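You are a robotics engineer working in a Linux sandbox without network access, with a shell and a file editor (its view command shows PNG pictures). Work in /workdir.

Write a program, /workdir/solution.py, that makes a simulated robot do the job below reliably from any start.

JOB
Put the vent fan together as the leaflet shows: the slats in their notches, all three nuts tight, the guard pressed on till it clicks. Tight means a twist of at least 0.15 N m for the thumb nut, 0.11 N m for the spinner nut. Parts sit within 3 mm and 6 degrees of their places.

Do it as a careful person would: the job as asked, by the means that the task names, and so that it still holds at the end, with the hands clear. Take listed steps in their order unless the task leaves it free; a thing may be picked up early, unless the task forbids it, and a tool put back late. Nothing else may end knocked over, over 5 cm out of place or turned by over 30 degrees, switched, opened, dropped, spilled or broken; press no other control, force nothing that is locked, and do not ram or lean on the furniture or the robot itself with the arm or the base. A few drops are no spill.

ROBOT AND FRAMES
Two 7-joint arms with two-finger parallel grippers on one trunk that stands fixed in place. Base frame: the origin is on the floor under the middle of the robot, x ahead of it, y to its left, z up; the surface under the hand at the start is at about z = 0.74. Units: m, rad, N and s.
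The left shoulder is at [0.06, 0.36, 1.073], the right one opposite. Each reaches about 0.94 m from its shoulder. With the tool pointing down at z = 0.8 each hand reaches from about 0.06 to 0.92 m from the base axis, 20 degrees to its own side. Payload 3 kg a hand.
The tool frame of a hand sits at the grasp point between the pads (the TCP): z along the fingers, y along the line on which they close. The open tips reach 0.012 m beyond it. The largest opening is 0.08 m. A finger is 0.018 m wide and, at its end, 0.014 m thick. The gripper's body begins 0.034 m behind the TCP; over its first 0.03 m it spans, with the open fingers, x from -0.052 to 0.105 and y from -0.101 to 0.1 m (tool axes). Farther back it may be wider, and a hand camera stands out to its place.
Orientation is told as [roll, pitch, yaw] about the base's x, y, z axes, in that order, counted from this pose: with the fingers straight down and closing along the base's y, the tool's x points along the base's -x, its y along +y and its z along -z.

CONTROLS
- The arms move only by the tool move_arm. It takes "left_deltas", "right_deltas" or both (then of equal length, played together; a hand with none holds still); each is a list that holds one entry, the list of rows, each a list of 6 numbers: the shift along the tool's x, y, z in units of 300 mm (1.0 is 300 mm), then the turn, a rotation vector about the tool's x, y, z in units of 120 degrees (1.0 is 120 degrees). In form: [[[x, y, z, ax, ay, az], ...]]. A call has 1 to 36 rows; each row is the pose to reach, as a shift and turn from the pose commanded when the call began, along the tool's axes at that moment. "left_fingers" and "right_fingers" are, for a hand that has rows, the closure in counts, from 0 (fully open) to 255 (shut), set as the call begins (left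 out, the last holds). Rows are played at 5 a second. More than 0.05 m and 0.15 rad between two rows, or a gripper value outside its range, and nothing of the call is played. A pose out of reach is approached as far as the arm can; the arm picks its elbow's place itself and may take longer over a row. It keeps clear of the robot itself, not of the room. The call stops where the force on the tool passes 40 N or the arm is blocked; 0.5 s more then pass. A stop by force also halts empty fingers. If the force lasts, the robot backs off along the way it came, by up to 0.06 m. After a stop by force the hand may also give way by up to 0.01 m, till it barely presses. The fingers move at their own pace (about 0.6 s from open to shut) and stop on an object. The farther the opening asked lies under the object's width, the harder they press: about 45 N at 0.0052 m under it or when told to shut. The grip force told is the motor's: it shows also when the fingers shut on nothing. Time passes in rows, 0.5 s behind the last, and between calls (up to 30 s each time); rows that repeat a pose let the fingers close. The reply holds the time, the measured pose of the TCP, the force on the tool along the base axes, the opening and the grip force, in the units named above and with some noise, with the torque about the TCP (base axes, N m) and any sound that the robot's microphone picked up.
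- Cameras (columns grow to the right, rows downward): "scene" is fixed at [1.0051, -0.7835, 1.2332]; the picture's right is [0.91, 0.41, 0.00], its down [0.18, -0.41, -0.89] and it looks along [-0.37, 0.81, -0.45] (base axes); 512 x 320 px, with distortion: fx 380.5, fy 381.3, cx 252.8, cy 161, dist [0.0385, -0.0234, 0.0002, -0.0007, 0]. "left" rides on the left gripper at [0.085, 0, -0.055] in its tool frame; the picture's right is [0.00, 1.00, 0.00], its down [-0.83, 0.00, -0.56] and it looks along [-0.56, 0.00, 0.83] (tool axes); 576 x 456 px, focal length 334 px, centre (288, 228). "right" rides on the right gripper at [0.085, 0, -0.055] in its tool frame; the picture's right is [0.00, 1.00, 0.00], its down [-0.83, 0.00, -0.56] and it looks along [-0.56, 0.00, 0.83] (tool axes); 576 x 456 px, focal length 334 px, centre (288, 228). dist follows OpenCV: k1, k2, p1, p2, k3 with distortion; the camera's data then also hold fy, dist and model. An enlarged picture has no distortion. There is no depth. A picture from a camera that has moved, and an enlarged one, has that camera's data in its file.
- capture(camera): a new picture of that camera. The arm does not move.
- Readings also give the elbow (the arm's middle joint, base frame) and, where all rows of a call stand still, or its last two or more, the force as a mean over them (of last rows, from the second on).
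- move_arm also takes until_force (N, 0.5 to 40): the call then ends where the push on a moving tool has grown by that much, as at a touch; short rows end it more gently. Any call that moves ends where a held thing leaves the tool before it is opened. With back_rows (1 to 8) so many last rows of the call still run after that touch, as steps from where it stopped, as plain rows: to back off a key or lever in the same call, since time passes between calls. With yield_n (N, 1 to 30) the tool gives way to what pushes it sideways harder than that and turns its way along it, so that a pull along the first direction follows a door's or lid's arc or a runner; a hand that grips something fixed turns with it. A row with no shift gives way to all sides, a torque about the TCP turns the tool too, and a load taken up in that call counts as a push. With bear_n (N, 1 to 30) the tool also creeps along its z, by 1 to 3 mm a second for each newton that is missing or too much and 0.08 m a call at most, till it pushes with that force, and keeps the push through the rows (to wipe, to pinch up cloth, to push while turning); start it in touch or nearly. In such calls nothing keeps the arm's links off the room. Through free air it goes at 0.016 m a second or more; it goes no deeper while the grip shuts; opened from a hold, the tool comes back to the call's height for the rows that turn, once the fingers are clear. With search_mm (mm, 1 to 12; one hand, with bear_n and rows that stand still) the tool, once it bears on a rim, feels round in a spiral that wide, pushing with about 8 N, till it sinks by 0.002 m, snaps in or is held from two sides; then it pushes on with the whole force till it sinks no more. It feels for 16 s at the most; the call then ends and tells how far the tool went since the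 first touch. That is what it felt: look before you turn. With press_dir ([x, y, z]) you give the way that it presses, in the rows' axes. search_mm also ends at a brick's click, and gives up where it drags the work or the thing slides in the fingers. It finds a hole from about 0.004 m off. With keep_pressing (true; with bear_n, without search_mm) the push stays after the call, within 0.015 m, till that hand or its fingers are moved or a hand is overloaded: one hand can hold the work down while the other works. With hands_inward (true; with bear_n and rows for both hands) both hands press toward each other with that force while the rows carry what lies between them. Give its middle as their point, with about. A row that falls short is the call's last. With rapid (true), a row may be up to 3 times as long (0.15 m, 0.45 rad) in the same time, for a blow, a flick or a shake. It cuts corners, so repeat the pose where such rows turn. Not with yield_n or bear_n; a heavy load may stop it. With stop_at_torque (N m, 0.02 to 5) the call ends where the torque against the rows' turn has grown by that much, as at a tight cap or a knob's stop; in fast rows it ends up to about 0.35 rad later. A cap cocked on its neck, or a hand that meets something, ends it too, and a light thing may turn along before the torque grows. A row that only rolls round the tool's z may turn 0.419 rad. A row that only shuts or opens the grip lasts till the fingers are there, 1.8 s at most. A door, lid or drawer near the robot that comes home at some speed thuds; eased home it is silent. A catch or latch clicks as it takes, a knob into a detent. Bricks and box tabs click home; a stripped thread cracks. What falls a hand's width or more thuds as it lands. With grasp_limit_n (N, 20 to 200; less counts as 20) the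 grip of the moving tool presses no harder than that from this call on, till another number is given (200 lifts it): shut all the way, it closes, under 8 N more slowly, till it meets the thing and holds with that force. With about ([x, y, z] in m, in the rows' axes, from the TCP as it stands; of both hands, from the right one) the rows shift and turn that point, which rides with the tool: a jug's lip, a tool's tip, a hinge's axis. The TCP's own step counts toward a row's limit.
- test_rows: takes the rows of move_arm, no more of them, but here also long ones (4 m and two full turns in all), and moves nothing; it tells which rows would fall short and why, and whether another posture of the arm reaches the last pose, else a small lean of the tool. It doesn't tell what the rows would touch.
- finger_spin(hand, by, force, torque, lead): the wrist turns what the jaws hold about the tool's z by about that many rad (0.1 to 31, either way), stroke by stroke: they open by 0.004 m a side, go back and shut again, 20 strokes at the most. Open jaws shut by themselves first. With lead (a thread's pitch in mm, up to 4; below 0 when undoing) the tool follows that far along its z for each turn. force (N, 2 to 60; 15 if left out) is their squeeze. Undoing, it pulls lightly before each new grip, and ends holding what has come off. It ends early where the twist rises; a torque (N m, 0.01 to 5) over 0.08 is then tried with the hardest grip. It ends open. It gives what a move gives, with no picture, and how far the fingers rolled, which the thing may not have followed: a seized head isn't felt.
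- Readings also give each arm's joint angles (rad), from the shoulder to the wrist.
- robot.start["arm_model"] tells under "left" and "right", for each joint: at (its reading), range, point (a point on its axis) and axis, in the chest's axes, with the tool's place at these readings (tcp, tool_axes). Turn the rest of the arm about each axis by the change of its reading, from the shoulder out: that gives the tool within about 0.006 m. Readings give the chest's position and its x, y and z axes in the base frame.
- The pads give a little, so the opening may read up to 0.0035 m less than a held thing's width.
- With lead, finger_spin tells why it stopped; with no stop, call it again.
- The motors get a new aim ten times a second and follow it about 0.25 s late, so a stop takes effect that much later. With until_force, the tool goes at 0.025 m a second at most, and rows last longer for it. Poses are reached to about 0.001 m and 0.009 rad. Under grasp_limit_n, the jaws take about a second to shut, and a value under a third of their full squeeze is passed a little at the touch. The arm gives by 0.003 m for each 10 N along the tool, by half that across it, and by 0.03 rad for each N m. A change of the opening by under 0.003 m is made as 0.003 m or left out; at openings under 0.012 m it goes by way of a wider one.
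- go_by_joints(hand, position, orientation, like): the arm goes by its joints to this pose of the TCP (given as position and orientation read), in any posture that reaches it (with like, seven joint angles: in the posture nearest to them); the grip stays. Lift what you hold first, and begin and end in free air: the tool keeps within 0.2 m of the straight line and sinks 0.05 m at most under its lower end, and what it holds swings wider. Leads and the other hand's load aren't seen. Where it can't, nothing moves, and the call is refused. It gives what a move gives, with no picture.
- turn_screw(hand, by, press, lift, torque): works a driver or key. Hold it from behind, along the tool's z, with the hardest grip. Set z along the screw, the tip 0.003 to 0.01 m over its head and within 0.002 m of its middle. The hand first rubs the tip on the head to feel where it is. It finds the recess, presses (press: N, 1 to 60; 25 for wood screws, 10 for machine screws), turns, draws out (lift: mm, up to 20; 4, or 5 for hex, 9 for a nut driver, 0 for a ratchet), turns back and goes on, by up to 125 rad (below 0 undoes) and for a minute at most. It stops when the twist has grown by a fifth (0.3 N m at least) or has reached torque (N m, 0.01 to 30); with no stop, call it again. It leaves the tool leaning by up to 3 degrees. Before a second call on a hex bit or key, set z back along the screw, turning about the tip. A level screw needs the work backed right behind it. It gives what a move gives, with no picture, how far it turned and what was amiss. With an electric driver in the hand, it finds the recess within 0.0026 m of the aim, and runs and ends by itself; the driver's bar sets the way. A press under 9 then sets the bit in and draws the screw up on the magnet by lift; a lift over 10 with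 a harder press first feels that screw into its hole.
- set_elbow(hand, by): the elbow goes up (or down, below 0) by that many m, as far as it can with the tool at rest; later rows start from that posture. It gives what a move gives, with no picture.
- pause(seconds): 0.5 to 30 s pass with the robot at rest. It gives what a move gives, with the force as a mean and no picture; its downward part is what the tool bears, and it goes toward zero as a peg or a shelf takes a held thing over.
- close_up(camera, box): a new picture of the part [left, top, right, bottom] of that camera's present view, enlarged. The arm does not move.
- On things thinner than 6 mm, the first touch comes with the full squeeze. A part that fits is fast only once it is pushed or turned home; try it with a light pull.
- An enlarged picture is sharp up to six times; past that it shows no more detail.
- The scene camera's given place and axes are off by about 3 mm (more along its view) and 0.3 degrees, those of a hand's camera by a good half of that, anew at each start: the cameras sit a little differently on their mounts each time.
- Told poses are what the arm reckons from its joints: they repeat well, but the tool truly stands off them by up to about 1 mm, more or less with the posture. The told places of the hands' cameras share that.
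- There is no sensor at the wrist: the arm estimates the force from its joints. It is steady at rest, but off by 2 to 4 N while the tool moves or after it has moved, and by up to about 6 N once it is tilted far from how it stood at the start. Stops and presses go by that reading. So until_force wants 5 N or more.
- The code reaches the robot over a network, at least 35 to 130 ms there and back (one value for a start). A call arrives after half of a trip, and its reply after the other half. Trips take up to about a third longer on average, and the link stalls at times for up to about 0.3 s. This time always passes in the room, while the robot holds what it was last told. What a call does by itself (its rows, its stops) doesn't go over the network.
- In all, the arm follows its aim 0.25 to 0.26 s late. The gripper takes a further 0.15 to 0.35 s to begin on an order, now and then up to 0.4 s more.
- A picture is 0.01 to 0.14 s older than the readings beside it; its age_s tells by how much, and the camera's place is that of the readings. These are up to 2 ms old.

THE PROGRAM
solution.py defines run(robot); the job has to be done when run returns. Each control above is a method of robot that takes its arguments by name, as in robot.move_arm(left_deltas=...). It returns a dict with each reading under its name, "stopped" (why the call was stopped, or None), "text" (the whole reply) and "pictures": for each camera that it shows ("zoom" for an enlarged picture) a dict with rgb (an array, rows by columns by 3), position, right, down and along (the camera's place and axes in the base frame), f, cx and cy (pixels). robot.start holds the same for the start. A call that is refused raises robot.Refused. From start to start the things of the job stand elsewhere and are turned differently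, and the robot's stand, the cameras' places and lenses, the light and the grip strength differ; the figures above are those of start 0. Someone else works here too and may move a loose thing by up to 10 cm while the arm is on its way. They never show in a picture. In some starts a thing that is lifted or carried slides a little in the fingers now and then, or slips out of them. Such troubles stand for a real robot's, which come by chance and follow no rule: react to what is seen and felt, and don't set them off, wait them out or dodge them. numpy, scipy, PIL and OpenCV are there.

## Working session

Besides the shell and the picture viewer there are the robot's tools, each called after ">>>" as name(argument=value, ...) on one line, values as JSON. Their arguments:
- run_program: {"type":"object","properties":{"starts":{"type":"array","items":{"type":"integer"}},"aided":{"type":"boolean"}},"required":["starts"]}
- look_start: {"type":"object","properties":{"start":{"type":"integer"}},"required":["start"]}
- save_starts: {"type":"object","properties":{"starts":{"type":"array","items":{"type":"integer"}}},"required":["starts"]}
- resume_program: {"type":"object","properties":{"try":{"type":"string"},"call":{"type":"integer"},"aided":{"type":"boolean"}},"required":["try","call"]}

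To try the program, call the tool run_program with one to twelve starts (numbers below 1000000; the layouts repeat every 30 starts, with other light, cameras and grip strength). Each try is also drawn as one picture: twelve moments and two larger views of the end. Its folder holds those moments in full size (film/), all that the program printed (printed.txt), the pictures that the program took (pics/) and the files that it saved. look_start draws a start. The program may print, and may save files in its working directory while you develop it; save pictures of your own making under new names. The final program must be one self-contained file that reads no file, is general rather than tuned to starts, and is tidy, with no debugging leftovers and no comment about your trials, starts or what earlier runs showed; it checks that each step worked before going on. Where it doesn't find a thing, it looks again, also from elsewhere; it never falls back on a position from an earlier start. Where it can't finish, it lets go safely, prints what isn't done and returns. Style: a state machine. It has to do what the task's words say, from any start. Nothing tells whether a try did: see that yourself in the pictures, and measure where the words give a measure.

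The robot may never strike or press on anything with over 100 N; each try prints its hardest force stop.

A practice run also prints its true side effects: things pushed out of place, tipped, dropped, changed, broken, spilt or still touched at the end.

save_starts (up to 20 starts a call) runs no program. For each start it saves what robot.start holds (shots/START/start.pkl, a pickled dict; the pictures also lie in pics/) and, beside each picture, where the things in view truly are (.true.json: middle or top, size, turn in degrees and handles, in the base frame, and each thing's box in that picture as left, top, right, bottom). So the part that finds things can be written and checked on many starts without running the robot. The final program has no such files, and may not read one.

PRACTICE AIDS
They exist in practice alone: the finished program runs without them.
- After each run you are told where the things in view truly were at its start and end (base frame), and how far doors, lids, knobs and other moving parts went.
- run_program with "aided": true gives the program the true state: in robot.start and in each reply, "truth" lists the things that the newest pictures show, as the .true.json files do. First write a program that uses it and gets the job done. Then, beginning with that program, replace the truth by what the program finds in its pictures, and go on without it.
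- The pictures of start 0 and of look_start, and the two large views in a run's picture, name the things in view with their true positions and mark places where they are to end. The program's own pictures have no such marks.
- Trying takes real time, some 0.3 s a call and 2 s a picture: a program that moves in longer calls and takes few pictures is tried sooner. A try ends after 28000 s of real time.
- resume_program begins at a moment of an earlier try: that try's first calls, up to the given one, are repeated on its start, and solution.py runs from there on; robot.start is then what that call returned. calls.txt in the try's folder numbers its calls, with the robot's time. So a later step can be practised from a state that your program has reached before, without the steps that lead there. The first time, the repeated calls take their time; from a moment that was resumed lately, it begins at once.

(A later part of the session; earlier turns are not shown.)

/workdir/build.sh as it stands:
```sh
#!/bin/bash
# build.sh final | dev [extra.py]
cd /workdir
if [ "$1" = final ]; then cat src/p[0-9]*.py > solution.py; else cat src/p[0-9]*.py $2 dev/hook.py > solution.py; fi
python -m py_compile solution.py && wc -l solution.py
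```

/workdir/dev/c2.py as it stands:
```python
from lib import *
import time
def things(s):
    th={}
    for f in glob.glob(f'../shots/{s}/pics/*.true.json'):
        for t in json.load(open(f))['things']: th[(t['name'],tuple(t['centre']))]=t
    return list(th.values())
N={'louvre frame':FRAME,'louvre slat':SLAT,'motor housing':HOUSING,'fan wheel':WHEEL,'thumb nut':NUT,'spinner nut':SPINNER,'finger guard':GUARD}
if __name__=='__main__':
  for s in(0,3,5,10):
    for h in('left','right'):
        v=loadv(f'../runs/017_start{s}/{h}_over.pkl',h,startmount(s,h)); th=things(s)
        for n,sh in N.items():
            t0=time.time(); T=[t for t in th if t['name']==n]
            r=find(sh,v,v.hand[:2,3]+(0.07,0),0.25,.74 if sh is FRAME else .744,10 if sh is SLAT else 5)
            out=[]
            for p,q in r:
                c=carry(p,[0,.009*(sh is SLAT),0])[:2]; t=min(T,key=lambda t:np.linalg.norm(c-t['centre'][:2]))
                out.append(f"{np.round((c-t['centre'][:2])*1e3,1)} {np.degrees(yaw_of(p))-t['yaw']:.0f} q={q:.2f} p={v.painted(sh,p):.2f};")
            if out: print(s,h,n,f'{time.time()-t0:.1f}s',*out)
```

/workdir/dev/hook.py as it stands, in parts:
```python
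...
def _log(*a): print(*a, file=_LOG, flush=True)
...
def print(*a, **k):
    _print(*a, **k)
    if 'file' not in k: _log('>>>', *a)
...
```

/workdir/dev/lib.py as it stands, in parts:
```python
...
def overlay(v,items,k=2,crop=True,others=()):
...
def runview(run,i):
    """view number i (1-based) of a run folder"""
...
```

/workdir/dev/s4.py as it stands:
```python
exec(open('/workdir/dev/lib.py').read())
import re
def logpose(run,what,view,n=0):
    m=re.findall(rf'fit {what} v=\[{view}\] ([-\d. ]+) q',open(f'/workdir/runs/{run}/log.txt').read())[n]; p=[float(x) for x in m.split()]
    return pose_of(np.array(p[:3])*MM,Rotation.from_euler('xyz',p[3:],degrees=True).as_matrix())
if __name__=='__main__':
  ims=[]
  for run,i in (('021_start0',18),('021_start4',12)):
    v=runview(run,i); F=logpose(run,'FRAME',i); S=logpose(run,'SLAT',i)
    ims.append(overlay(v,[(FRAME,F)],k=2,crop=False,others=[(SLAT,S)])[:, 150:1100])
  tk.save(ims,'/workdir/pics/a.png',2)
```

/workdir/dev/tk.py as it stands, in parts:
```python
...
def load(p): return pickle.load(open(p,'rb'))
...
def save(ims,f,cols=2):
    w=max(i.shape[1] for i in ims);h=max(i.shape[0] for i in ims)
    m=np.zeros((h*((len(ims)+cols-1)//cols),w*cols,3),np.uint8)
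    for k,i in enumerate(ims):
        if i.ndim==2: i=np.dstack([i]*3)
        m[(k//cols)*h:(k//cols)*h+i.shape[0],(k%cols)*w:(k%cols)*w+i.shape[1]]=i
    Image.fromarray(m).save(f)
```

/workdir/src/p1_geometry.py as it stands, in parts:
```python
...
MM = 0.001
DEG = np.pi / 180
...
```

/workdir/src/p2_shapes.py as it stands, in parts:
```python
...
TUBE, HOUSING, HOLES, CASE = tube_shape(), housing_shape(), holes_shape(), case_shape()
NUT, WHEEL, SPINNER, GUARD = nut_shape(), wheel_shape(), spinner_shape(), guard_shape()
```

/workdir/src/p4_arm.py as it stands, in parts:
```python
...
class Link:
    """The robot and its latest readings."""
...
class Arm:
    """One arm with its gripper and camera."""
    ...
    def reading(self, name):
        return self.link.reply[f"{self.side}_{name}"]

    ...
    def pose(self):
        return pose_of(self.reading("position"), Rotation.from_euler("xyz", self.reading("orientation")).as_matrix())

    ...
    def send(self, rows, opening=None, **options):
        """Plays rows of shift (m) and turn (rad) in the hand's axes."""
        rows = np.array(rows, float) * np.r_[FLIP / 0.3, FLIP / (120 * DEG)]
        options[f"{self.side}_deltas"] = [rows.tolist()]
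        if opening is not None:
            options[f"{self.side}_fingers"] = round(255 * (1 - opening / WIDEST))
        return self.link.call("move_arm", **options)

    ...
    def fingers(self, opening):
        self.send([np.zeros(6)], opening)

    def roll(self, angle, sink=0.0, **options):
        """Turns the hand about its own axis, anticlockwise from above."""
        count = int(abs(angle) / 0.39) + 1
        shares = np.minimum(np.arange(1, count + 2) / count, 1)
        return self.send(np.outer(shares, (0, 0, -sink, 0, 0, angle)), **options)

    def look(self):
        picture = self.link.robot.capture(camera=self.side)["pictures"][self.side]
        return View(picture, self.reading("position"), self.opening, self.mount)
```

```bash
cd /workdir; grep "^E" runs/024*/log.txt | cut -c1-330
```

```text
E 0 -0.06 -0.02 -0.11 0.09 (129.0, -137.0) (129.0, -137.0) 116.8
E 1 -0.07 0.08 -0.09 0.17 (126.0, -137.0) (126.0, -137.0) 113.7
E 2 -0.15 0.12 -0.01 0.13 (124.0, -137.0) (124.0, -137.0) 110.8
E 3 -0.02 0.11 -0.1 0.21 (121.0, -137.0) (121.0, -137.0) 107.8
E 4 -0.15 -0.01 -0.15 0.14 (119.0, -138.0) (119.0, -138.0) 104.9
E 5 -0.11 0.09 -0.15 0.24 (117.0, -138.0) (117.0, -138.0) 102.0
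E 6 -0.28 -0.04 -0.33 0.29 (115.0, -138.0) (114.0, -138.0) 99.2
E 7 -0.34 -0.04 -0.29 0.25 (112.0, -138.0) (112.0, -138.0) 95.9
E 8 -0.34 0.22 -0.11 0.33 (110.0, -138.0) (110.0, -138.0) 93.0
E 9 -0.16 0.15 -0.16 0.31 (108.0, -138.0) (108.0, -138.0) 90.3
E 10 -0.19 0.24 -0.13 0.37 (106.0, -138.0) (106.0, -138.0) 87.3
E 11 -0.11 0.24 -0.13 0.37 (104.0, -138.0) (104.0, -138.0) 84.2
E 12 -0.06 0.13 -0.13 0.26 (103.0, -138.0) (103.0, -138.0) 81.1
E 13 -0.02 0.08 -0.07 0.15 (103.0, -138.0) (103.0, -138.0) 78.0
E 14 -0.04 0.21 -0.09 0.3 (102.0, -138.0) (102.0, -138.0) 75.3
E 15 -0.11 0.28 0.12 0.16 (102.0, -138.0) (102.0, -138.0) 72.0
E 16 0.21 0.17 -0.05 0.22 (102.0, -138.0) (102.0, -138.0) 69.1
E 17 -0.18 0.15 -0.03 0.18 (102.0, -138.0) (102.0, -138.0) 66.2
E 18 -0.15 0.03 -0.11 0.14 (102.0, -138.0) (102.0, -138.0) 63.0
E 19 -0.01 0.11 -0.05 0.16 (102.0, -138.0) (102.0, -138.0) 59.8
E long 0 -0.22 -0.19 -0.38 -0.24 0.05 (101.0, -138.0)
E long 1 -0.14 -0.06 -0.06 -0.1 0.04 (100.0, -138.0)
E long 2 0.0 -0.09 -0.06 -0.14 0.05 (100.0, -138.0)
E long 3 -0.29 -0.12 -0.41 -0.24 0.12 (100.0, -138.0)
E long 4 -0.03 0.05 -0.01 -0.01 0.06 (99.0, -138.0)
E long 5 -0.28 0.06 -0.17 -0.07 0.13 (99.0, -138.0)
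E steps 0 0.08 [0.08, 0.26, 0.2, 0.13, 0.08, 0.0, 0.03, 0.28, 0.27, 0.32, 0.23, -0.01] -0.14 0.16 (97.0, -138.0)
E steps 1 0.08 [0.17, 0.29, 0.2, 0.19, 0.1, -0.03, 0.0, 0.1, 0.27, 0.22, 0.12, 0.05] -0.18 0.14 (95.0, -138.0)
E steps 2 -0.08 [-0.07, 0.18, 0.26, 0.28, 0.06, -0.01, 0.09, 0.18, 0.26, 0.16, 0.22, 0.03] -0.13 0.14 (93.0, -138.0)
E free 0 [-0.1, -0.04, -0.04, -0.09, -0.07, -0.04, -0.05, 0.01, -0.15, -0.01, -0.14, 0.06] -0.06 (93.0, -138.0)
E free 1 [-0.16, -0.07, -0.12, -0.19, -0.01, -0.08, -0.18, -0.14, -0.18, -0.09, -0.18, -0.11] -0.13 (93.0, -138.0)
E spin 0.1 ['fingers rolled: -0.314', 'strokes: 2', 'stopped: the twist at the wrist rose to the torque asked for'] (97.0, -134.0) 114.19048856957306
E spin 0.16 ['fingers rolled: 0.0', 'strokes: 2', 'stopped: the twist at the wrist rose to the torque asked for'] (98.0, -133.0) 114.4196716876254
E spin 0.2 ['fingers rolled: 0.0', 'strokes: 2', 'stopped: the twist at the wrist rose to the torque asked for'] (98.0, -133.0) 114.4196716876254
E spin 0.3 ['fingers rolled: -0.017', 'strokes: 2', 'stopped: the twist at the wrist rose to the torque asked for'] (99.0, -133.0) 128.11336299125207
```

```bash
cd /workdir; f(){ grep -B$3 ">>> $2" runs/021_start$1/log.txt | sed 's/move_a //; s/ ey=[-0-9.]*//; s/the force on the tool changed.*/force/' | cut -c1-200; }; f 0 "place_nut: the thumb" 6; echo; f 0 "place_nut: the work" 9; echo; f 0 wheel 11 | grep -v "TRUTH louvre"; echo; f 1 "slats: the slat has m" 6; echo; f 3 "slats: the left" 3;  grep -A8 ">>> slats: the left" runs/021_start3/log.txt | cut -c1-200; f 3 spinner 6
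```

```text
#479 PIC 87 {'camera': 'right'}
   fit NUT v=[87] 725.5 -369.1 744.0 -0.0 0.0 -0.0 q=0.92 moved=[-0.2  1.4  0. ]
#480 R t=652.7 n=4  p=[725.2, -369.5, 783.3] o=[0.0, 0.2, 90.1] F=[1.0, 1.9, -1.5] Tz=-0.07 op=35.9 g=0.1 
      TRUTH thumb nut [0.713, -0.274, 0.752] 91.0 0 [0.744, 0.761]
#481 PIC 88 {'camera': 'right'}
   fit NUT v=[88] 725.3 -367.6 744.0 -0.0 0.0 -0.0 q=0.14 moved=[-0.3  1.5 -0. ]
>>> place_nut: the thumb nut has moved

      TRUTH thumb nut [0.606, -0.121, 0.796] 61.0 0 [0.787, 0.804]
   fit NUT v=[94] 606.7 -119.4 787.2 0.1 -0.3 -29.2 q=0.83 moved=[0.  0.2 0. ]
   fit NUT v=[94] 606.1 -120.3 787.8 -1.4 0.1 -29.2 q=0.90 moved=[-0.6 -0.7  0.6]
#498 R t=677.6 n=10  p=[606.5, -119.8, 807.9] o=[0.2, 0.0, 120.7] F=[1.1, 0.2, 0.2] Tz=-0.18 op=21.9 g=45.2 
      TRUTH thumb nut [0.607, -0.121, 0.796] 122.0 0 [0.788, 0.805]
#499 PIC 95 {'camera': 'right'}
   fit NUT v=[95] 606.3 -119.5 788.0 -0.0 0.2 30.7 q=0.83 moved=[-0.1  0.   0. ]
   fit NUT v=[95] 606.9 -120.4 788.7 -1.5 0.0 30.7 q=0.91 moved=[ 0.5 -0.9  0.7]
   fit BARE_STUD v=[94, 95] 606.0 -119.1 759.8 -0.0 0.0 135.9 q=0.50 moved=[-0.5  0.7  0. ]
>>> place_nut: the work isn't where it was

#717 L t=955.0 n=2  p=[558.6, 320.8, 789.3] o=[-0.1, 0.0, 30.0] F=[-0.4, 1.6, -1.4] Tz=0.0 op=41.6 g=0.0 
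#718 L t=956.5 n=5 {'until_force': 7} p=[558.9, 320.5, 771.9] o=[0.4, 0.0, 30.0] F=[-2.0, -1.5, 1.1] Tz=0.09 op=41.6 g=0.1 
#719 L t=958.2 n=1 {'left_fingers': 255} p=[558.7, 320.6, 772.2] o=[0.4, 0.0, 29.9] F=[-2.0, -1.4, 1.0] Tz=0.09 op=30.8 g=45.4 
#720 PIC 119 {'camera': 'left'}
   fit WHEEL v=[119] 558.5 320.5 745.4 0.0 0.0 0.0 q=0.91 moved=[-0.1 -0.2 -0. ]
#721 L t=961.9 n=15  p=[607.3, -28.1, 903.7] o=[0.3, -0.1, -0.2] F=[-1.1, 1.1, -1.4] Tz=-0.13 op=30.8 g=44.8 
      TRUTH fan wheel [0.608, -0.028, 0.886] 61.0 0 [0.875, 0.898]
#722 PIC 120 {'camera': 'left'}
      TRUTH fan wheel [0.608, -0.028, 0.887] 62.0 0 [0.875, 0.898]
   fit WHEEL v=[120] 608.1 -28.3 876.9 -0.0 -0.2 -30.1 q=0.56 moved=[ 1.  -0.2 -0. ]
   fit WHEEL v=[120] 609.0 -28.1 875.8 -0.3 0.5 -30.1 q=0.86 moved=[ 1.9  0.  -1.1]
>>> wheel: the fan wheel has slid in the fingers
--
   fit WHEEL v=[125] 559.5 320.2 745.3 0.0 -0.0 0.0 q=0.94 moved=[0.4 0.2 0. ]
#741 L t=990.8 n=15  p=[607.9, -27.3, 902.7] o=[-0.3, -0.2, 0.3] F=[-1.8, 0.3, -1.7] Tz=0.09 op=30.8 g=44.8 
      TRUTH fan wheel [0.609, -0.028, 0.886] 62.0 0 [0.874, 0.897]
#742 PIC 126 {'camera': 'left'}
   fit WHEEL v=[126] 609.2 -27.5 875.6 -0.2 0.0 -29.4 q=0.65 moved=[ 0.8 -0.  -0. ]
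   fit WHEEL v=[126] 609.9 -27.6 874.8 -0.7 0.3 -29.4 q=0.86 moved=[ 1.5 -0.1 -0.8]
#743 L t=992.1 n=3  p=[607.5, -27.8, 866.1] o=[-0.1, -0.4, 0.0] F=[-0.8, 1.3, -1.2] Tz=0.01 op=30.8 g=45.2 
      TRUTH fan wheel [0.608, -0.028, 0.849] 62.0 0 [0.838, 0.86]
#744 PIC 127 {'camera': 'left'}
   fit WHEEL v=[127] 608.9 -27.9 839.0 0.1 -0.1 -29.7 q=0.55 moved=[ 0.8 -0.  -0. ]
   fit WHEEL v=[127] 609.5 -28.0 838.2 -0.5 0.3 -29.7 q=0.86 moved=[ 1.4 -0.1 -0.8]
>>> wheel: the fan wheel has slid in the fingers

#128 PIC 33 {'camera': 'left'}
   fit SLAT v=[33] 758.9 359.4 744.0 0.0 0.0 -0.2 q=1.00 moved=[-1.2  0.1  0. ]
#129 L t=180.9 n=4  p=[758.9, 358.9, 775.3] o=[-0.1, -0.3, -0.5] F=[-0.6, 1.6, 2.0] Tz=-0.14 op=19.8 g=0.1 
      TRUTH louvre slat [0.724, 0.299, 0.749] -180.0 0 [0.744, 0.753]
#130 PIC 34 {'camera': 'left'}
   fit SLAT v=[34] 761.2 359.2 744.3 0.0 -0.0 -0.1 q=0.11 moved=[ 2.3 -0.3  0.3]
>>> slats: the slat has moved

   fit SLAT v=[17] 665.2 256.2 744.0 0.0 0.0 -2.0 q=0.79 moved=[-0.2  0.2  0. ]
#60 L t=83.3 n=21  p=[647.4, 220.4, 810.9] o=[-0.1, 0.0, -22.4] F=[0.0, 0.7, -1.7] Tz=-0.02 op=0.0 g=23.7 ['stopped in row 5 (left hand): the held thing left the tool; the commanded pose is now the me
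      TRUTH louvre slat [0.656, 0.245, 0.749] 166.0 0 [0.744, 0.753]
>>> slats: the left arm was stopped: stopped in row 5 (left hand): the held thing left the tool; the commanded pose is now the measured one
>>> slats: the left arm was stopped: stopped in row 5 (left hand): the held thing left the tool; the commanded pose is now the measured one
#61 move_a L t=84.3 n=2  p=[647.4, 220.6, 811.8] o=[-0.2, 0.0, -22.3] F=[-0.1, 0.2, -1.0] Tz=0.03 ey=0.34 op=0.0 g=23.7 
#62 move_a L t=85.6 n=1 {'left_fingers': 191} p=[647.4, 220.6, 811.8] o=[-0.1, 0.0, -22.3] F=[-0.1, 0.0, -1.3] Tz=0.04 ey=0.34 op=20.1 g=0.2 
#63 move_a L t=87.2 n=5  p=[647.2, 220.3, 890.3] o=[-0.2, 0.0, -22.3] F=[0.0, 0.9, -1.4] Tz=0.05 ey=0.34 op=20.1 g=0.0 
== slats
#64 move_a L t=89.6 n=9  p=[493.0, 20.6, 979.1] o=[0.0, 0.0, -0.1] F=[-1.1, -0.4, -2.4] Tz=0.14 ey=0.30 op=20.1 g=0.0 
#65 PIC 18 {'camera': 'left'}
   fit FRAME v=[18] 543.3 20.8 739.4 -0.0 0.0 -45.2 q=1.00 moved=[ 0.1 -0.1 -0.3]
   fit FRAME v=[18] 543.3 20.8 739.4 -0.0 0.0 -45.2 q=1.00 moved=[ 0.  0. -0.]
   find CASE v=90 [552.9 17.9 739.9 -0.0 -0.0 41.8 q=0.52]
#604 R t=827.3 n=3  p=[499.1, 18.1, 1049.4] o=[0.1, 0.2, -0.4] F=[-0.7, -0.5, -1.2] Tz=-0.21 op=30.8 g=0.0 
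#605 PIC 91 {'camera': 'right'}
   fit CASE v=[91] 549.6 17.5 740.0 0.0 0.0 132.0 q=0.78 moved=[ 1.2 -0.1  1.1]
   find CASE v=91 [550.9 14.5 740.0 0.0 -0.0 42.2 q=0.53]
#606 R t=829.6 n=4  p=[538.9, 81.2, 1050.6] o=[0.1, -0.2, -0.2] F=[-0.4, -1.6, 1.5] Tz=-0.09 op=30.8 g=0.1 ['right hand out of reach, approached as far as the arm can: row 3 (row 3: joint 1 at its end
>>> spinner: the right arm fell short
```

```bash
cd /workdir && python - <<'E'
import pickle,numpy as np
st=pickle.load(open('shots/0/start.pkl','rb'))
for h in('left','right'):
    m=st['arm_model'][h]
    print(h,[ (j['range']) for j in (m['joints'] if isinstance(m,dict) and 'joints' in m else m)])
E
grep "out of reach" runs/021_start3/log.txt | sed 's/.*\[.right hand/right hand/' | cut -c1-300; grep "out of reach" -l runs/0*/log.txt; cat > dev/s5.py <<'E'
exec(open('/workdir/dev/s4.py').read().split("if __name__")[0])
ims=[]
for run,i,n,sh in (('021_start0',119,'WHEEL',WHEEL),('021_start0',120,'WHEEL',WHEEL),('021_start0',94,'NUT',NUT),('021_start0',95,'NUT',NUT)):
    v=runview(run,i); S=logpose(run,n,i); ims.append(overlay(v,[(sh,S)],k=2,crop=False)[330:860,330:830])
for i in (90,): ims.append(overlay(runview('021_start3',i),[(CASE,logpose('021_start3','CASE',i))],k=2))
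tk.save(ims,'/workdir/pics/a.png',3)
E
python dev/s5.py
```

```text
right hand out of reach, approached as far as the arm can: row 3 (row 3: joint 1 at its end (1 is at the shoulder); short by 0.019 m and 0.0 rad)']
runs/021_start3/log.txtTraceback (most recent call last):
  File "<stdin>", line 5, in <module>
TypeError: string indices must be integers, not 'str'
```

View /workdir/pics/a.png

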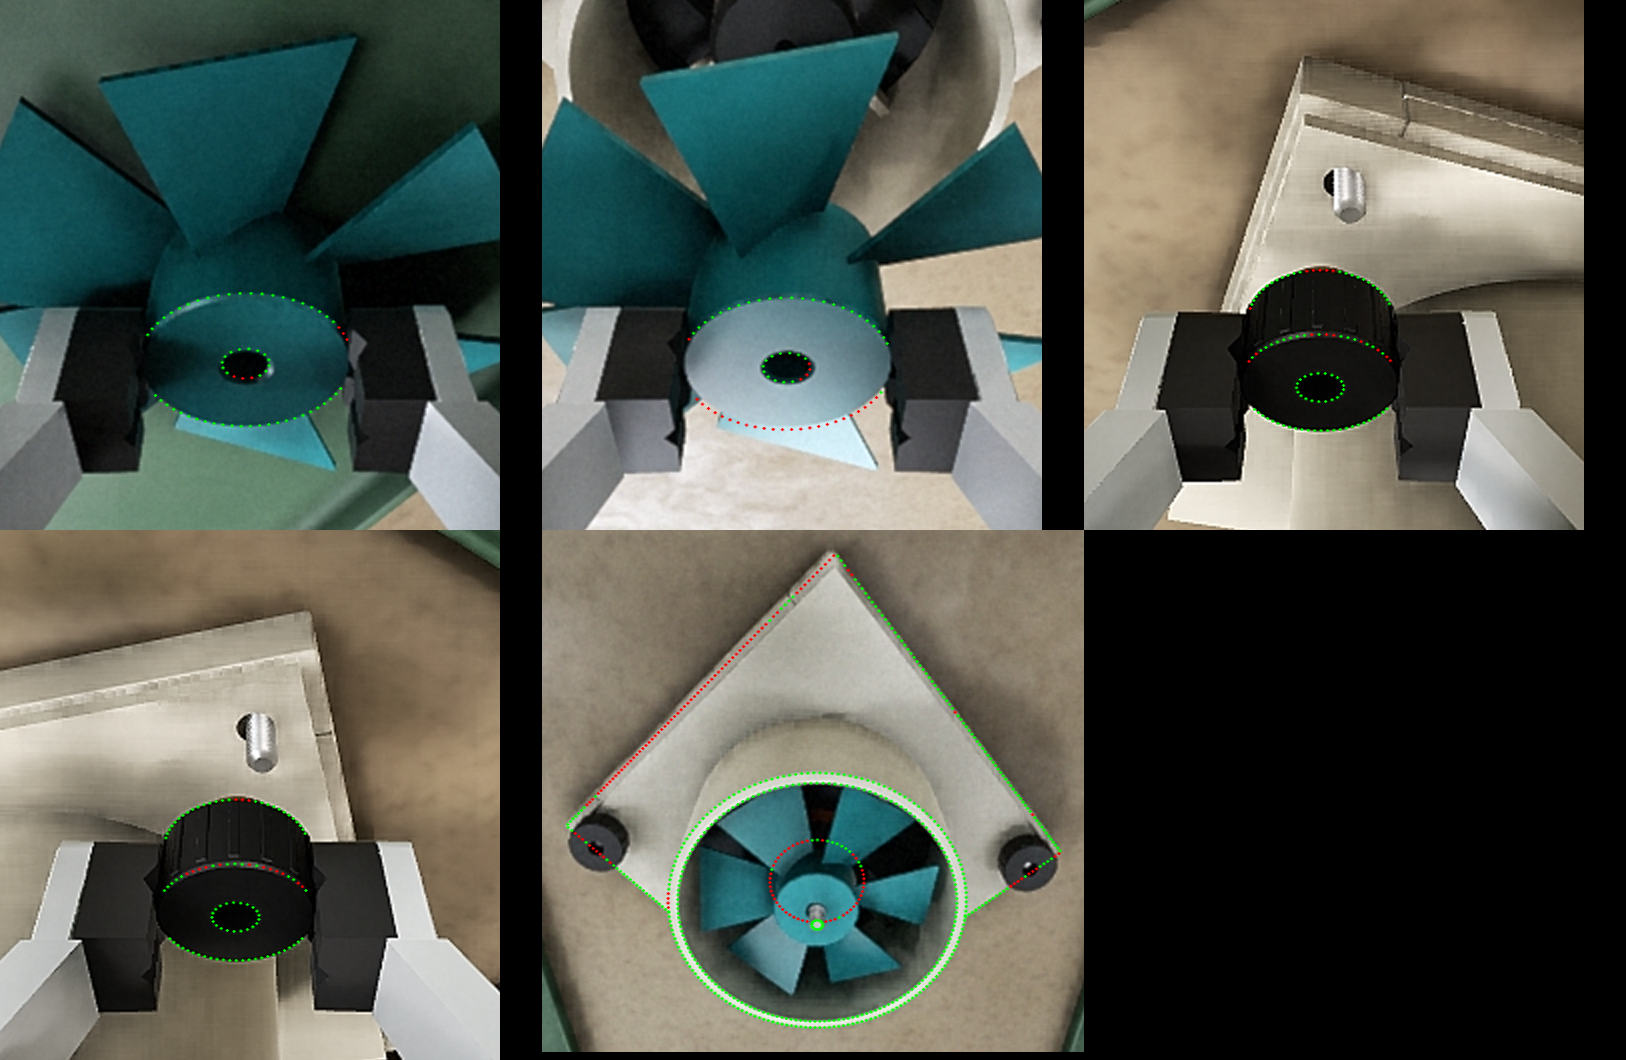

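```bash
cd /workdir && python - <<'E'
import pickle,numpy as np,re,glob
st=pickle.load(open('shots/0/start.pkl','rb'))
for h in('left','right'):
    m=st['arm_model'][h]
    print(h,{k:(v if k in('range',) else type(v)) for k,v in m.items()})
exec(open('dev/c2.py').read().split('if __name__')[0].split('\nfor ')[0])
for s in sorted(int(x.split('/')[-1]) for x in glob.glob('shots/*')):
    if s>14: continue
    t=things(s); print(s,{k:np.round(v,3).tolist() for k,v in ((x['name'][:12],x['centre'][:2]) for x in (t if isinstance(t,list) else sum(t.values(),[])) if 'tray' in x['name'] or 'leaf' in x['name'] or 'frame' in x['name'])})
E
for s in 0 1 3; do grep -v TRUTH runs/021_start$s/log.txt | grep -B2 -A2 "heard" | sed 's/move_a //; s/ ey=[-0-9.]*//; s/the force on the tool changed.*/force/' | cut -c1-170; done; grep "TRUTH finger guard" runs/021_start1/log.txt | tail -5
```

```text
left {'at': <class 'list'>, 'range': [[-2.86234, 2.86234], [-1.72788, 1.72788], [-2.86234, 2.86234], [0.10472, 3.03687], [-2.86234, 2.86234], [-0.57596, 3.12414], [-3.64774, 2.07694]], 'point': <class 'list'>, 'axis': <class 'list'>, 'slides': <class 'list'>, 'tcp': <class 'list'>, 'tool_axes': <class 'list'>}
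right {'at': <class 'list'>, 'range': [[-2.86234, 2.86234], [-1.72788, 1.72788], [-2.86234, 2.86234], [0.10472, 3.03687], [-2.86234, 2.86234], [-0.57596, 3.12414], [-3.64774, 2.07694]], 'point': <class 'list'>, 'axis': <class 'list'>, 'slides': <class 'list'>, 'tcp': <class 'list'>, 'tool_axes': <class 'list'>}
#889 L t=1197.0 n=2  p=[608.6, -27.7, 872.6] o=[-0.2, 0.2, 0.0] F=[0.4, 0.0, -1.4] Tz=0.08 op=30.5 g=44.8 
#890 L t=1198.6 n=4 {'until_force': 7} p=[609.1, -28.3, 859.4] o=[-0.2, 0.2, 0.0] F=[-1.1, 1.4, 0.0] Tz=0.18 op=30.5 g=44.1 ["stopped in row 4 (left hand): force
#891 L t=1202.2 n=15 {'bear_n': 25} p=[610.4, -29.2, 858.3] o=[-0.3, -0.2, 0.1] F=[-8.2, 6.8, 26.2] Tz=0.13 op=30.5 g=44.4 ['heard: snap']
#892 L t=1203.1 n=2  p=[610.4, -29.2, 858.3] o=[-0.3, -0.2, 0.1] F=[-2.7, 2.6, 11.5] Tz=0.13 op=30.5 g=44.6 
#893 L t=1204.1 n=2  p=[610.4, -29.2, 858.3] o=[-0.3, -0.2, 0.1] F=[-1.9, 2.1, 9.5] Tz=0.14 op=30.5 g=44.2 
#744 L t=1004.3 n=2  p=[665.2, 15.2, 871.3] o=[-0.1, 0.0, 0.0] F=[-0.7, 0.2, 0.2] Tz=-0.04 op=30.7 g=37.9 
#745 L t=1005.7 n=4 {'until_force': 7} p=[665.3, 15.2, 858.3] o=[-0.1, -0.2, 0.0] F=[-2.4, 0.4, 4.5] Tz=-0.1 op=30.7 g=37.7 
#746 L t=1009.3 n=15 {'bear_n': 25} p=[666.7, 14.5, 857.1] o=[-0.1, -0.5, 0.0] F=[-5.7, 2.5, 24.5] Tz=-0.02 op=30.7 g=38.0 ['heard: snap']
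#747 L t=1010.3 n=2  p=[666.7, 14.5, 857.1] o=[-0.2, -0.5, 0.0] F=[0.1, -0.8, 10.2] Tz=-0.03 op=30.7 g=37.8 
#748 L t=1011.3 n=2  p=[666.7, 14.5, 857.1] o=[-0.2, -0.5, 0.0] F=[0.9, -1.5, 8.2] Tz=-0.03 op=30.7 g=38.2 
#724 L t=999.2 n=2  p=[547.2, 17.4, 871.0] o=[-0.2, -0.2, -0.1] F=[-0.9, 0.6, -1.3] Tz=0.1 op=30.8 g=31.0 
#725 L t=1001.0 n=4 {'until_force': 7} p=[547.1, 17.7, 858.5] o=[0.0, 0.0, 0.2] F=[-1.6, 0.2, 0.6] Tz=0.12 op=30.8 g=31.2 ["stopped in row 4 (left hand): force
#726 L t=1004.6 n=15 {'bear_n': 25} p=[547.1, 17.7, 857.2] o=[-0.1, -0.4, 0.3] F=[-9.1, 5.1, 26.3] Tz=0.13 op=30.8 g=31.4 ['heard: snap']
#727 L t=1005.7 n=2  p=[547.1, 17.7, 857.3] o=[-0.1, -0.4, 0.3] F=[-3.4, 0.9, 9.5] Tz=0.13 op=30.8 g=31.0 
#728 L t=1006.7 n=2  p=[547.1, 17.7, 857.3] o=[-0.1, -0.3, 0.3] F=[-2.8, 0.1, 7.8] Tz=0.13 op=30.8 g=31.2 
      TRUTH finger guard [0.665, 0.015, 0.861] 90.0 0 [0.84, 0.882]
      TRUTH finger guard [0.665, 0.015, 0.849] 90.0 0 [0.828, 0.87]
      TRUTH finger guard [0.665, 0.015, 0.848] 90.0 0 [0.827, 0.869]
      TRUTH finger guard [0.665, 0.014, 0.836] 90.0 0 [0.815, 0.857]
      TRUTH finger guard [0.666, 0.014, 0.835] 90.0 0 [0.814, 0.856]Traceback (most recent call last):
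  File "<stdin>", line 6, in <module>
  File "<string>", line 1, in <module>
ModuleNotFoundError: No module named 'lib'
```

```bash
cd /workdir && python dev/strokes.py 021_start0 | tail -2; for s in 0 1 3 4; do grep -v TRUTH runs/021_start$s/log.txt | grep -B1 -A1 "until_force.*op=[67]\.[0-9] " | grep -A1 until_force | awk '/until_force/{match($0,/p=\[[^]]*\]/); split(substr($0,RSTART+3,RLENGTH-4),a,", "); z=a[3]; st=($0~/stopped/)?"s":""; getline; printf "%s%s%s ", z, st, ($0~/>>>/)?"F":""}'; echo; done
cat > dev/x4.py <<'E'

def run(robot):
    link=Link(robot); arm=Arm(link,'right')
    def nut():
        t=link.reply.get('truth') or []
        n=[x for x in t if x['name']=='spinner nut']; f=[x for x in t if x['name']=='louvre frame']
        return (n[0]['yaw'] if n else None, f[0]['yaw'] if f else None)
    Tz=lambda: arm.reading('ft_torque')[2]
    arm.fingers(31*MM); arm.roll(90*DEG); arm.look()
    for k in range(16):
        arm.fingers(0); t0=Tz(); z0=arm.pose[2,3]
        arm.send([[0,0,-3*MM,0,0,0],[0,0,-3*MM,0,0,0],[0,0,-3*MM,0,0,-6*DEG]]); t1=Tz(); n1=nut(); f=arm.reading('ft_force')[2]; z1=arm.pose[2,3]
        arm.fingers(31*MM); t2=Tz(); z2=arm.pose[2,3]; f2=arm.reading('ft_force')[2]
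        arm.send([[0,0,3*MM,0,0,6*DEG]])
        _log('E',k,t0,t1,t2,round(t1-t2,2),n1,nut(),round(f-f2,1),np.round(np.array([z0,z1,z2])*1e3,1))
    for k in range(5):
        arm.fingers(0)
        arm.send([[0,0,-6*MM,0,0,0],[0,0,-6*MM,0,0,0]]+[[0,0,-6*MM,0,0,-a*DEG] for a in (15,30,45)]); t1=Tz(); n1=nut(); f=arm.reading('ft_force')[2]
        arm.send([[0,0,6*MM,0,0,0]])
        arm.fingers(31*MM); t2=Tz()
        arm.roll(45*DEG)
        _log('E long',k,t1,t2,round(t1-t2,2),n1,nut(),f)
E
./build.sh dev dev/x4.py
```

```text
  #838 z837.0 Fz-0.9 T-0.1 op21.9 n-9.0,0.82 f-148.0 | #843 z835.9 Fz-0.7 T-0.05 op21.9 n170.0,0.819 f-149.0 | #848 z835.5 Fz0.4 T-0.04 op21.9 n-10.0,0.819 f-151.0
  #853 z835.3 Fz-0.2 T-0.07 op21.9 n170.0,0.818 f-154.0
763.4 771.6sF 763.9 771.9sF 763.1 763.2s 772.2sF 761.6 763.2 771.9sF 761.6s 768.3s 
763.4 763.7 762.9 772.3sF 761.3 767.9s 
762.3 763.0 762.4 767.7s 
771.9sF 762.5 768.2s 772.6sF 761.2 772.4sF 760.8 772.2sF 760.6 773.4sF 761.8 
1208 solution.py
```

>>> resume_program(try="021_start0", call=853, aided=true)

```text
start 0: the program ran to its end; ended at 1262 s after 92 calls; force stops 0; side effects: none; picture: runs/025_start0/film.png
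truly, at the start (base frame, m): louvre frame middle [0.644, -0.014, 0.755], turned 90.0 degrees; louvre slat middle [0.711, 0.174, 0.749], turned -178.0 degrees; louvre slat middle [0.71, 0.229, 0.749], turned -178.0 degrees; louvre slat middle [0.708, 0.284, 0.749], turned -178.0 degrees; louvre slat middle [0.707, 0.339, 0.749], turned -178.0 degrees; motor housing middle [0.592, -0.295, 0.78], turned 90.0 degrees; fan wheel middle [0.559, 0.321, 0.755], turned 92.0 degrees; thumb nut middle [0.725, -0.37, 0.752], turned 90.0 degrees; thumb nut middle [0.725, -0.3, 0.752], turned 90.0 degrees; spinner nut middle [0.725, -0.225, 0.753], turned 90.0 degrees; finger guard middle [0.563, 0.193, 0.765], turned 92.0 degrees; fan leaflet middle [0.372, -0.037, 0.873], turned 89.0 degrees; fan housing tray middle [0.64, -0.295, 0.747], turned 90.0 degrees; slat tray middle [0.641, 0.255, 0.747], turned 92.0 degrees
truly, at the end (base frame, m): louvre frame middle [0.61, -0.028, 0.755], turned 14.0 degrees; louvre slat middle [0.619, -0.068, 0.751], turned 14.0 degrees; louvre slat middle [0.613, -0.041, 0.751], turned 14.0 degrees; louvre slat middle [0.606, -0.014, 0.751], turned 14.0 degrees; louvre slat middle [0.599, 0.013, 0.751], turned 14.0 degrees; motor housing middle [0.609, -0.028, 0.792], turned 14.0 degrees; fan wheel middle [0.608, -0.027, 0.807], turned -146.0 degrees; thumb nut middle [0.658, 0.051, 0.768], turned -133.0 degrees; thumb nut middle [0.561, -0.108, 0.768], turned 47.0 degrees; spinner nut middle [0.609, -0.028, 0.827], turned -37.0 degrees; finger guard middle [0.563, 0.193, 0.765], turned 92.0 degrees; fan leaflet middle [0.372, -0.037, 0.873], turned 89.0 degrees; fan housing tray middle [0.64, -0.295, 0.747], turned 90.0 degrees; slat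 tray middle [0.641, 0.255, 0.747], turned 92.0 degrees
```

```bash
cd /workdir; grep "^E" runs/025*/log.txt | cut -c1-200; grep -c heard runs/025*/log.txt
```

```text
E 0 -0.05 0.01 -0.16 0.17 (165.0, -154.0) (165.0, -154.0) 6.4 [835.2 835.2 835.2]
E 1 -0.15 0.17 -0.02 0.19 (159.0, -154.0) (159.0, -154.0) 5.7 [835.1 835.1 835.1]
E 2 0.17 0.18 -0.06 0.24 (154.0, -156.0) (154.0, -156.0) 6.5 [835.  835.  834.9]
E 3 -0.06 0.2 -0.04 0.24 (149.0, -160.0) (149.0, -160.0) 5.4 [835.2 835.3 835.2]
E 4 0.0 0.01 -0.13 0.14 (147.0, -162.0) (147.0, -162.0) 5.4 [835.  835.2 835.1]
E 5 -0.01 0.23 -0.02 0.25 (147.0, -162.0) (147.0, -162.0) 5.3 [835.1 834.9 834.9]
E 6 -0.04 0.15 -0.05 0.2 (147.0, -162.0) (147.0, -162.0) 4.9 [835.  834.8 834.7]
E 7 -0.03 -0.07 -0.24 0.17 (147.0, -163.0) (147.0, -163.0) 7.9 [835.9 835.6 835.6]
E 8 0.02 0.18 0.02 0.16 (146.0, -163.0) (146.0, -163.0) 5.4 [835.1 835.  835. ]
E 9 -0.07 0.0 -0.13 0.13 (146.0, -163.0) (146.0, -163.0) 5.9 [834.9 834.7 834.7]
E 10 -0.16 -0.02 -0.15 0.13 (146.0, -163.0) (146.0, -163.0) 6.5 [835.6 835.4 835.3]
E 11 -0.16 0.1 -0.12 0.22 (143.0, -166.0) (143.0, -166.0) 4.7 [835.2 835.2 835.1]
E 12 -0.12 0.13 -0.04 0.17 (139.0, -170.0) (139.0, -170.0) 5.7 [835.2 835.2 835.1]
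E 13 -0.02 0.3 -0.05 0.35 (134.0, -175.0) (134.0, -175.0) 5.7 [835.1 835.2 835.1]
E 14 -0.07 0.28 0.06 0.22 (129.0, 180.0) (129.0, 180.0) 5.7 [835.4 835.4 835.3]
E 15 0.07 0.16 -0.15 0.31 (124.0, 174.0) (124.0, 174.0) 5.9 [835.3 835.2 835.1]
E long 0 0.21 0.04 0.17 (84.0, 134.0) (83.0, 134.0) 10.3
E long 1 0.31 -0.1 0.41 (53.0, 104.0) (53.0, 103.0) 9.3
E long 2 0.13 -0.05 0.18 (22.0, 73.0) (22.0, 73.0) 8.8
E long 3 0.22 -0.09 0.31 (-7.0, 44.0) (-7.0, 43.0) 9.7
E long 4 0.26 -0.06 0.32 (-36.0, 14.0) (-37.0, 14.0) 11.1
0
```

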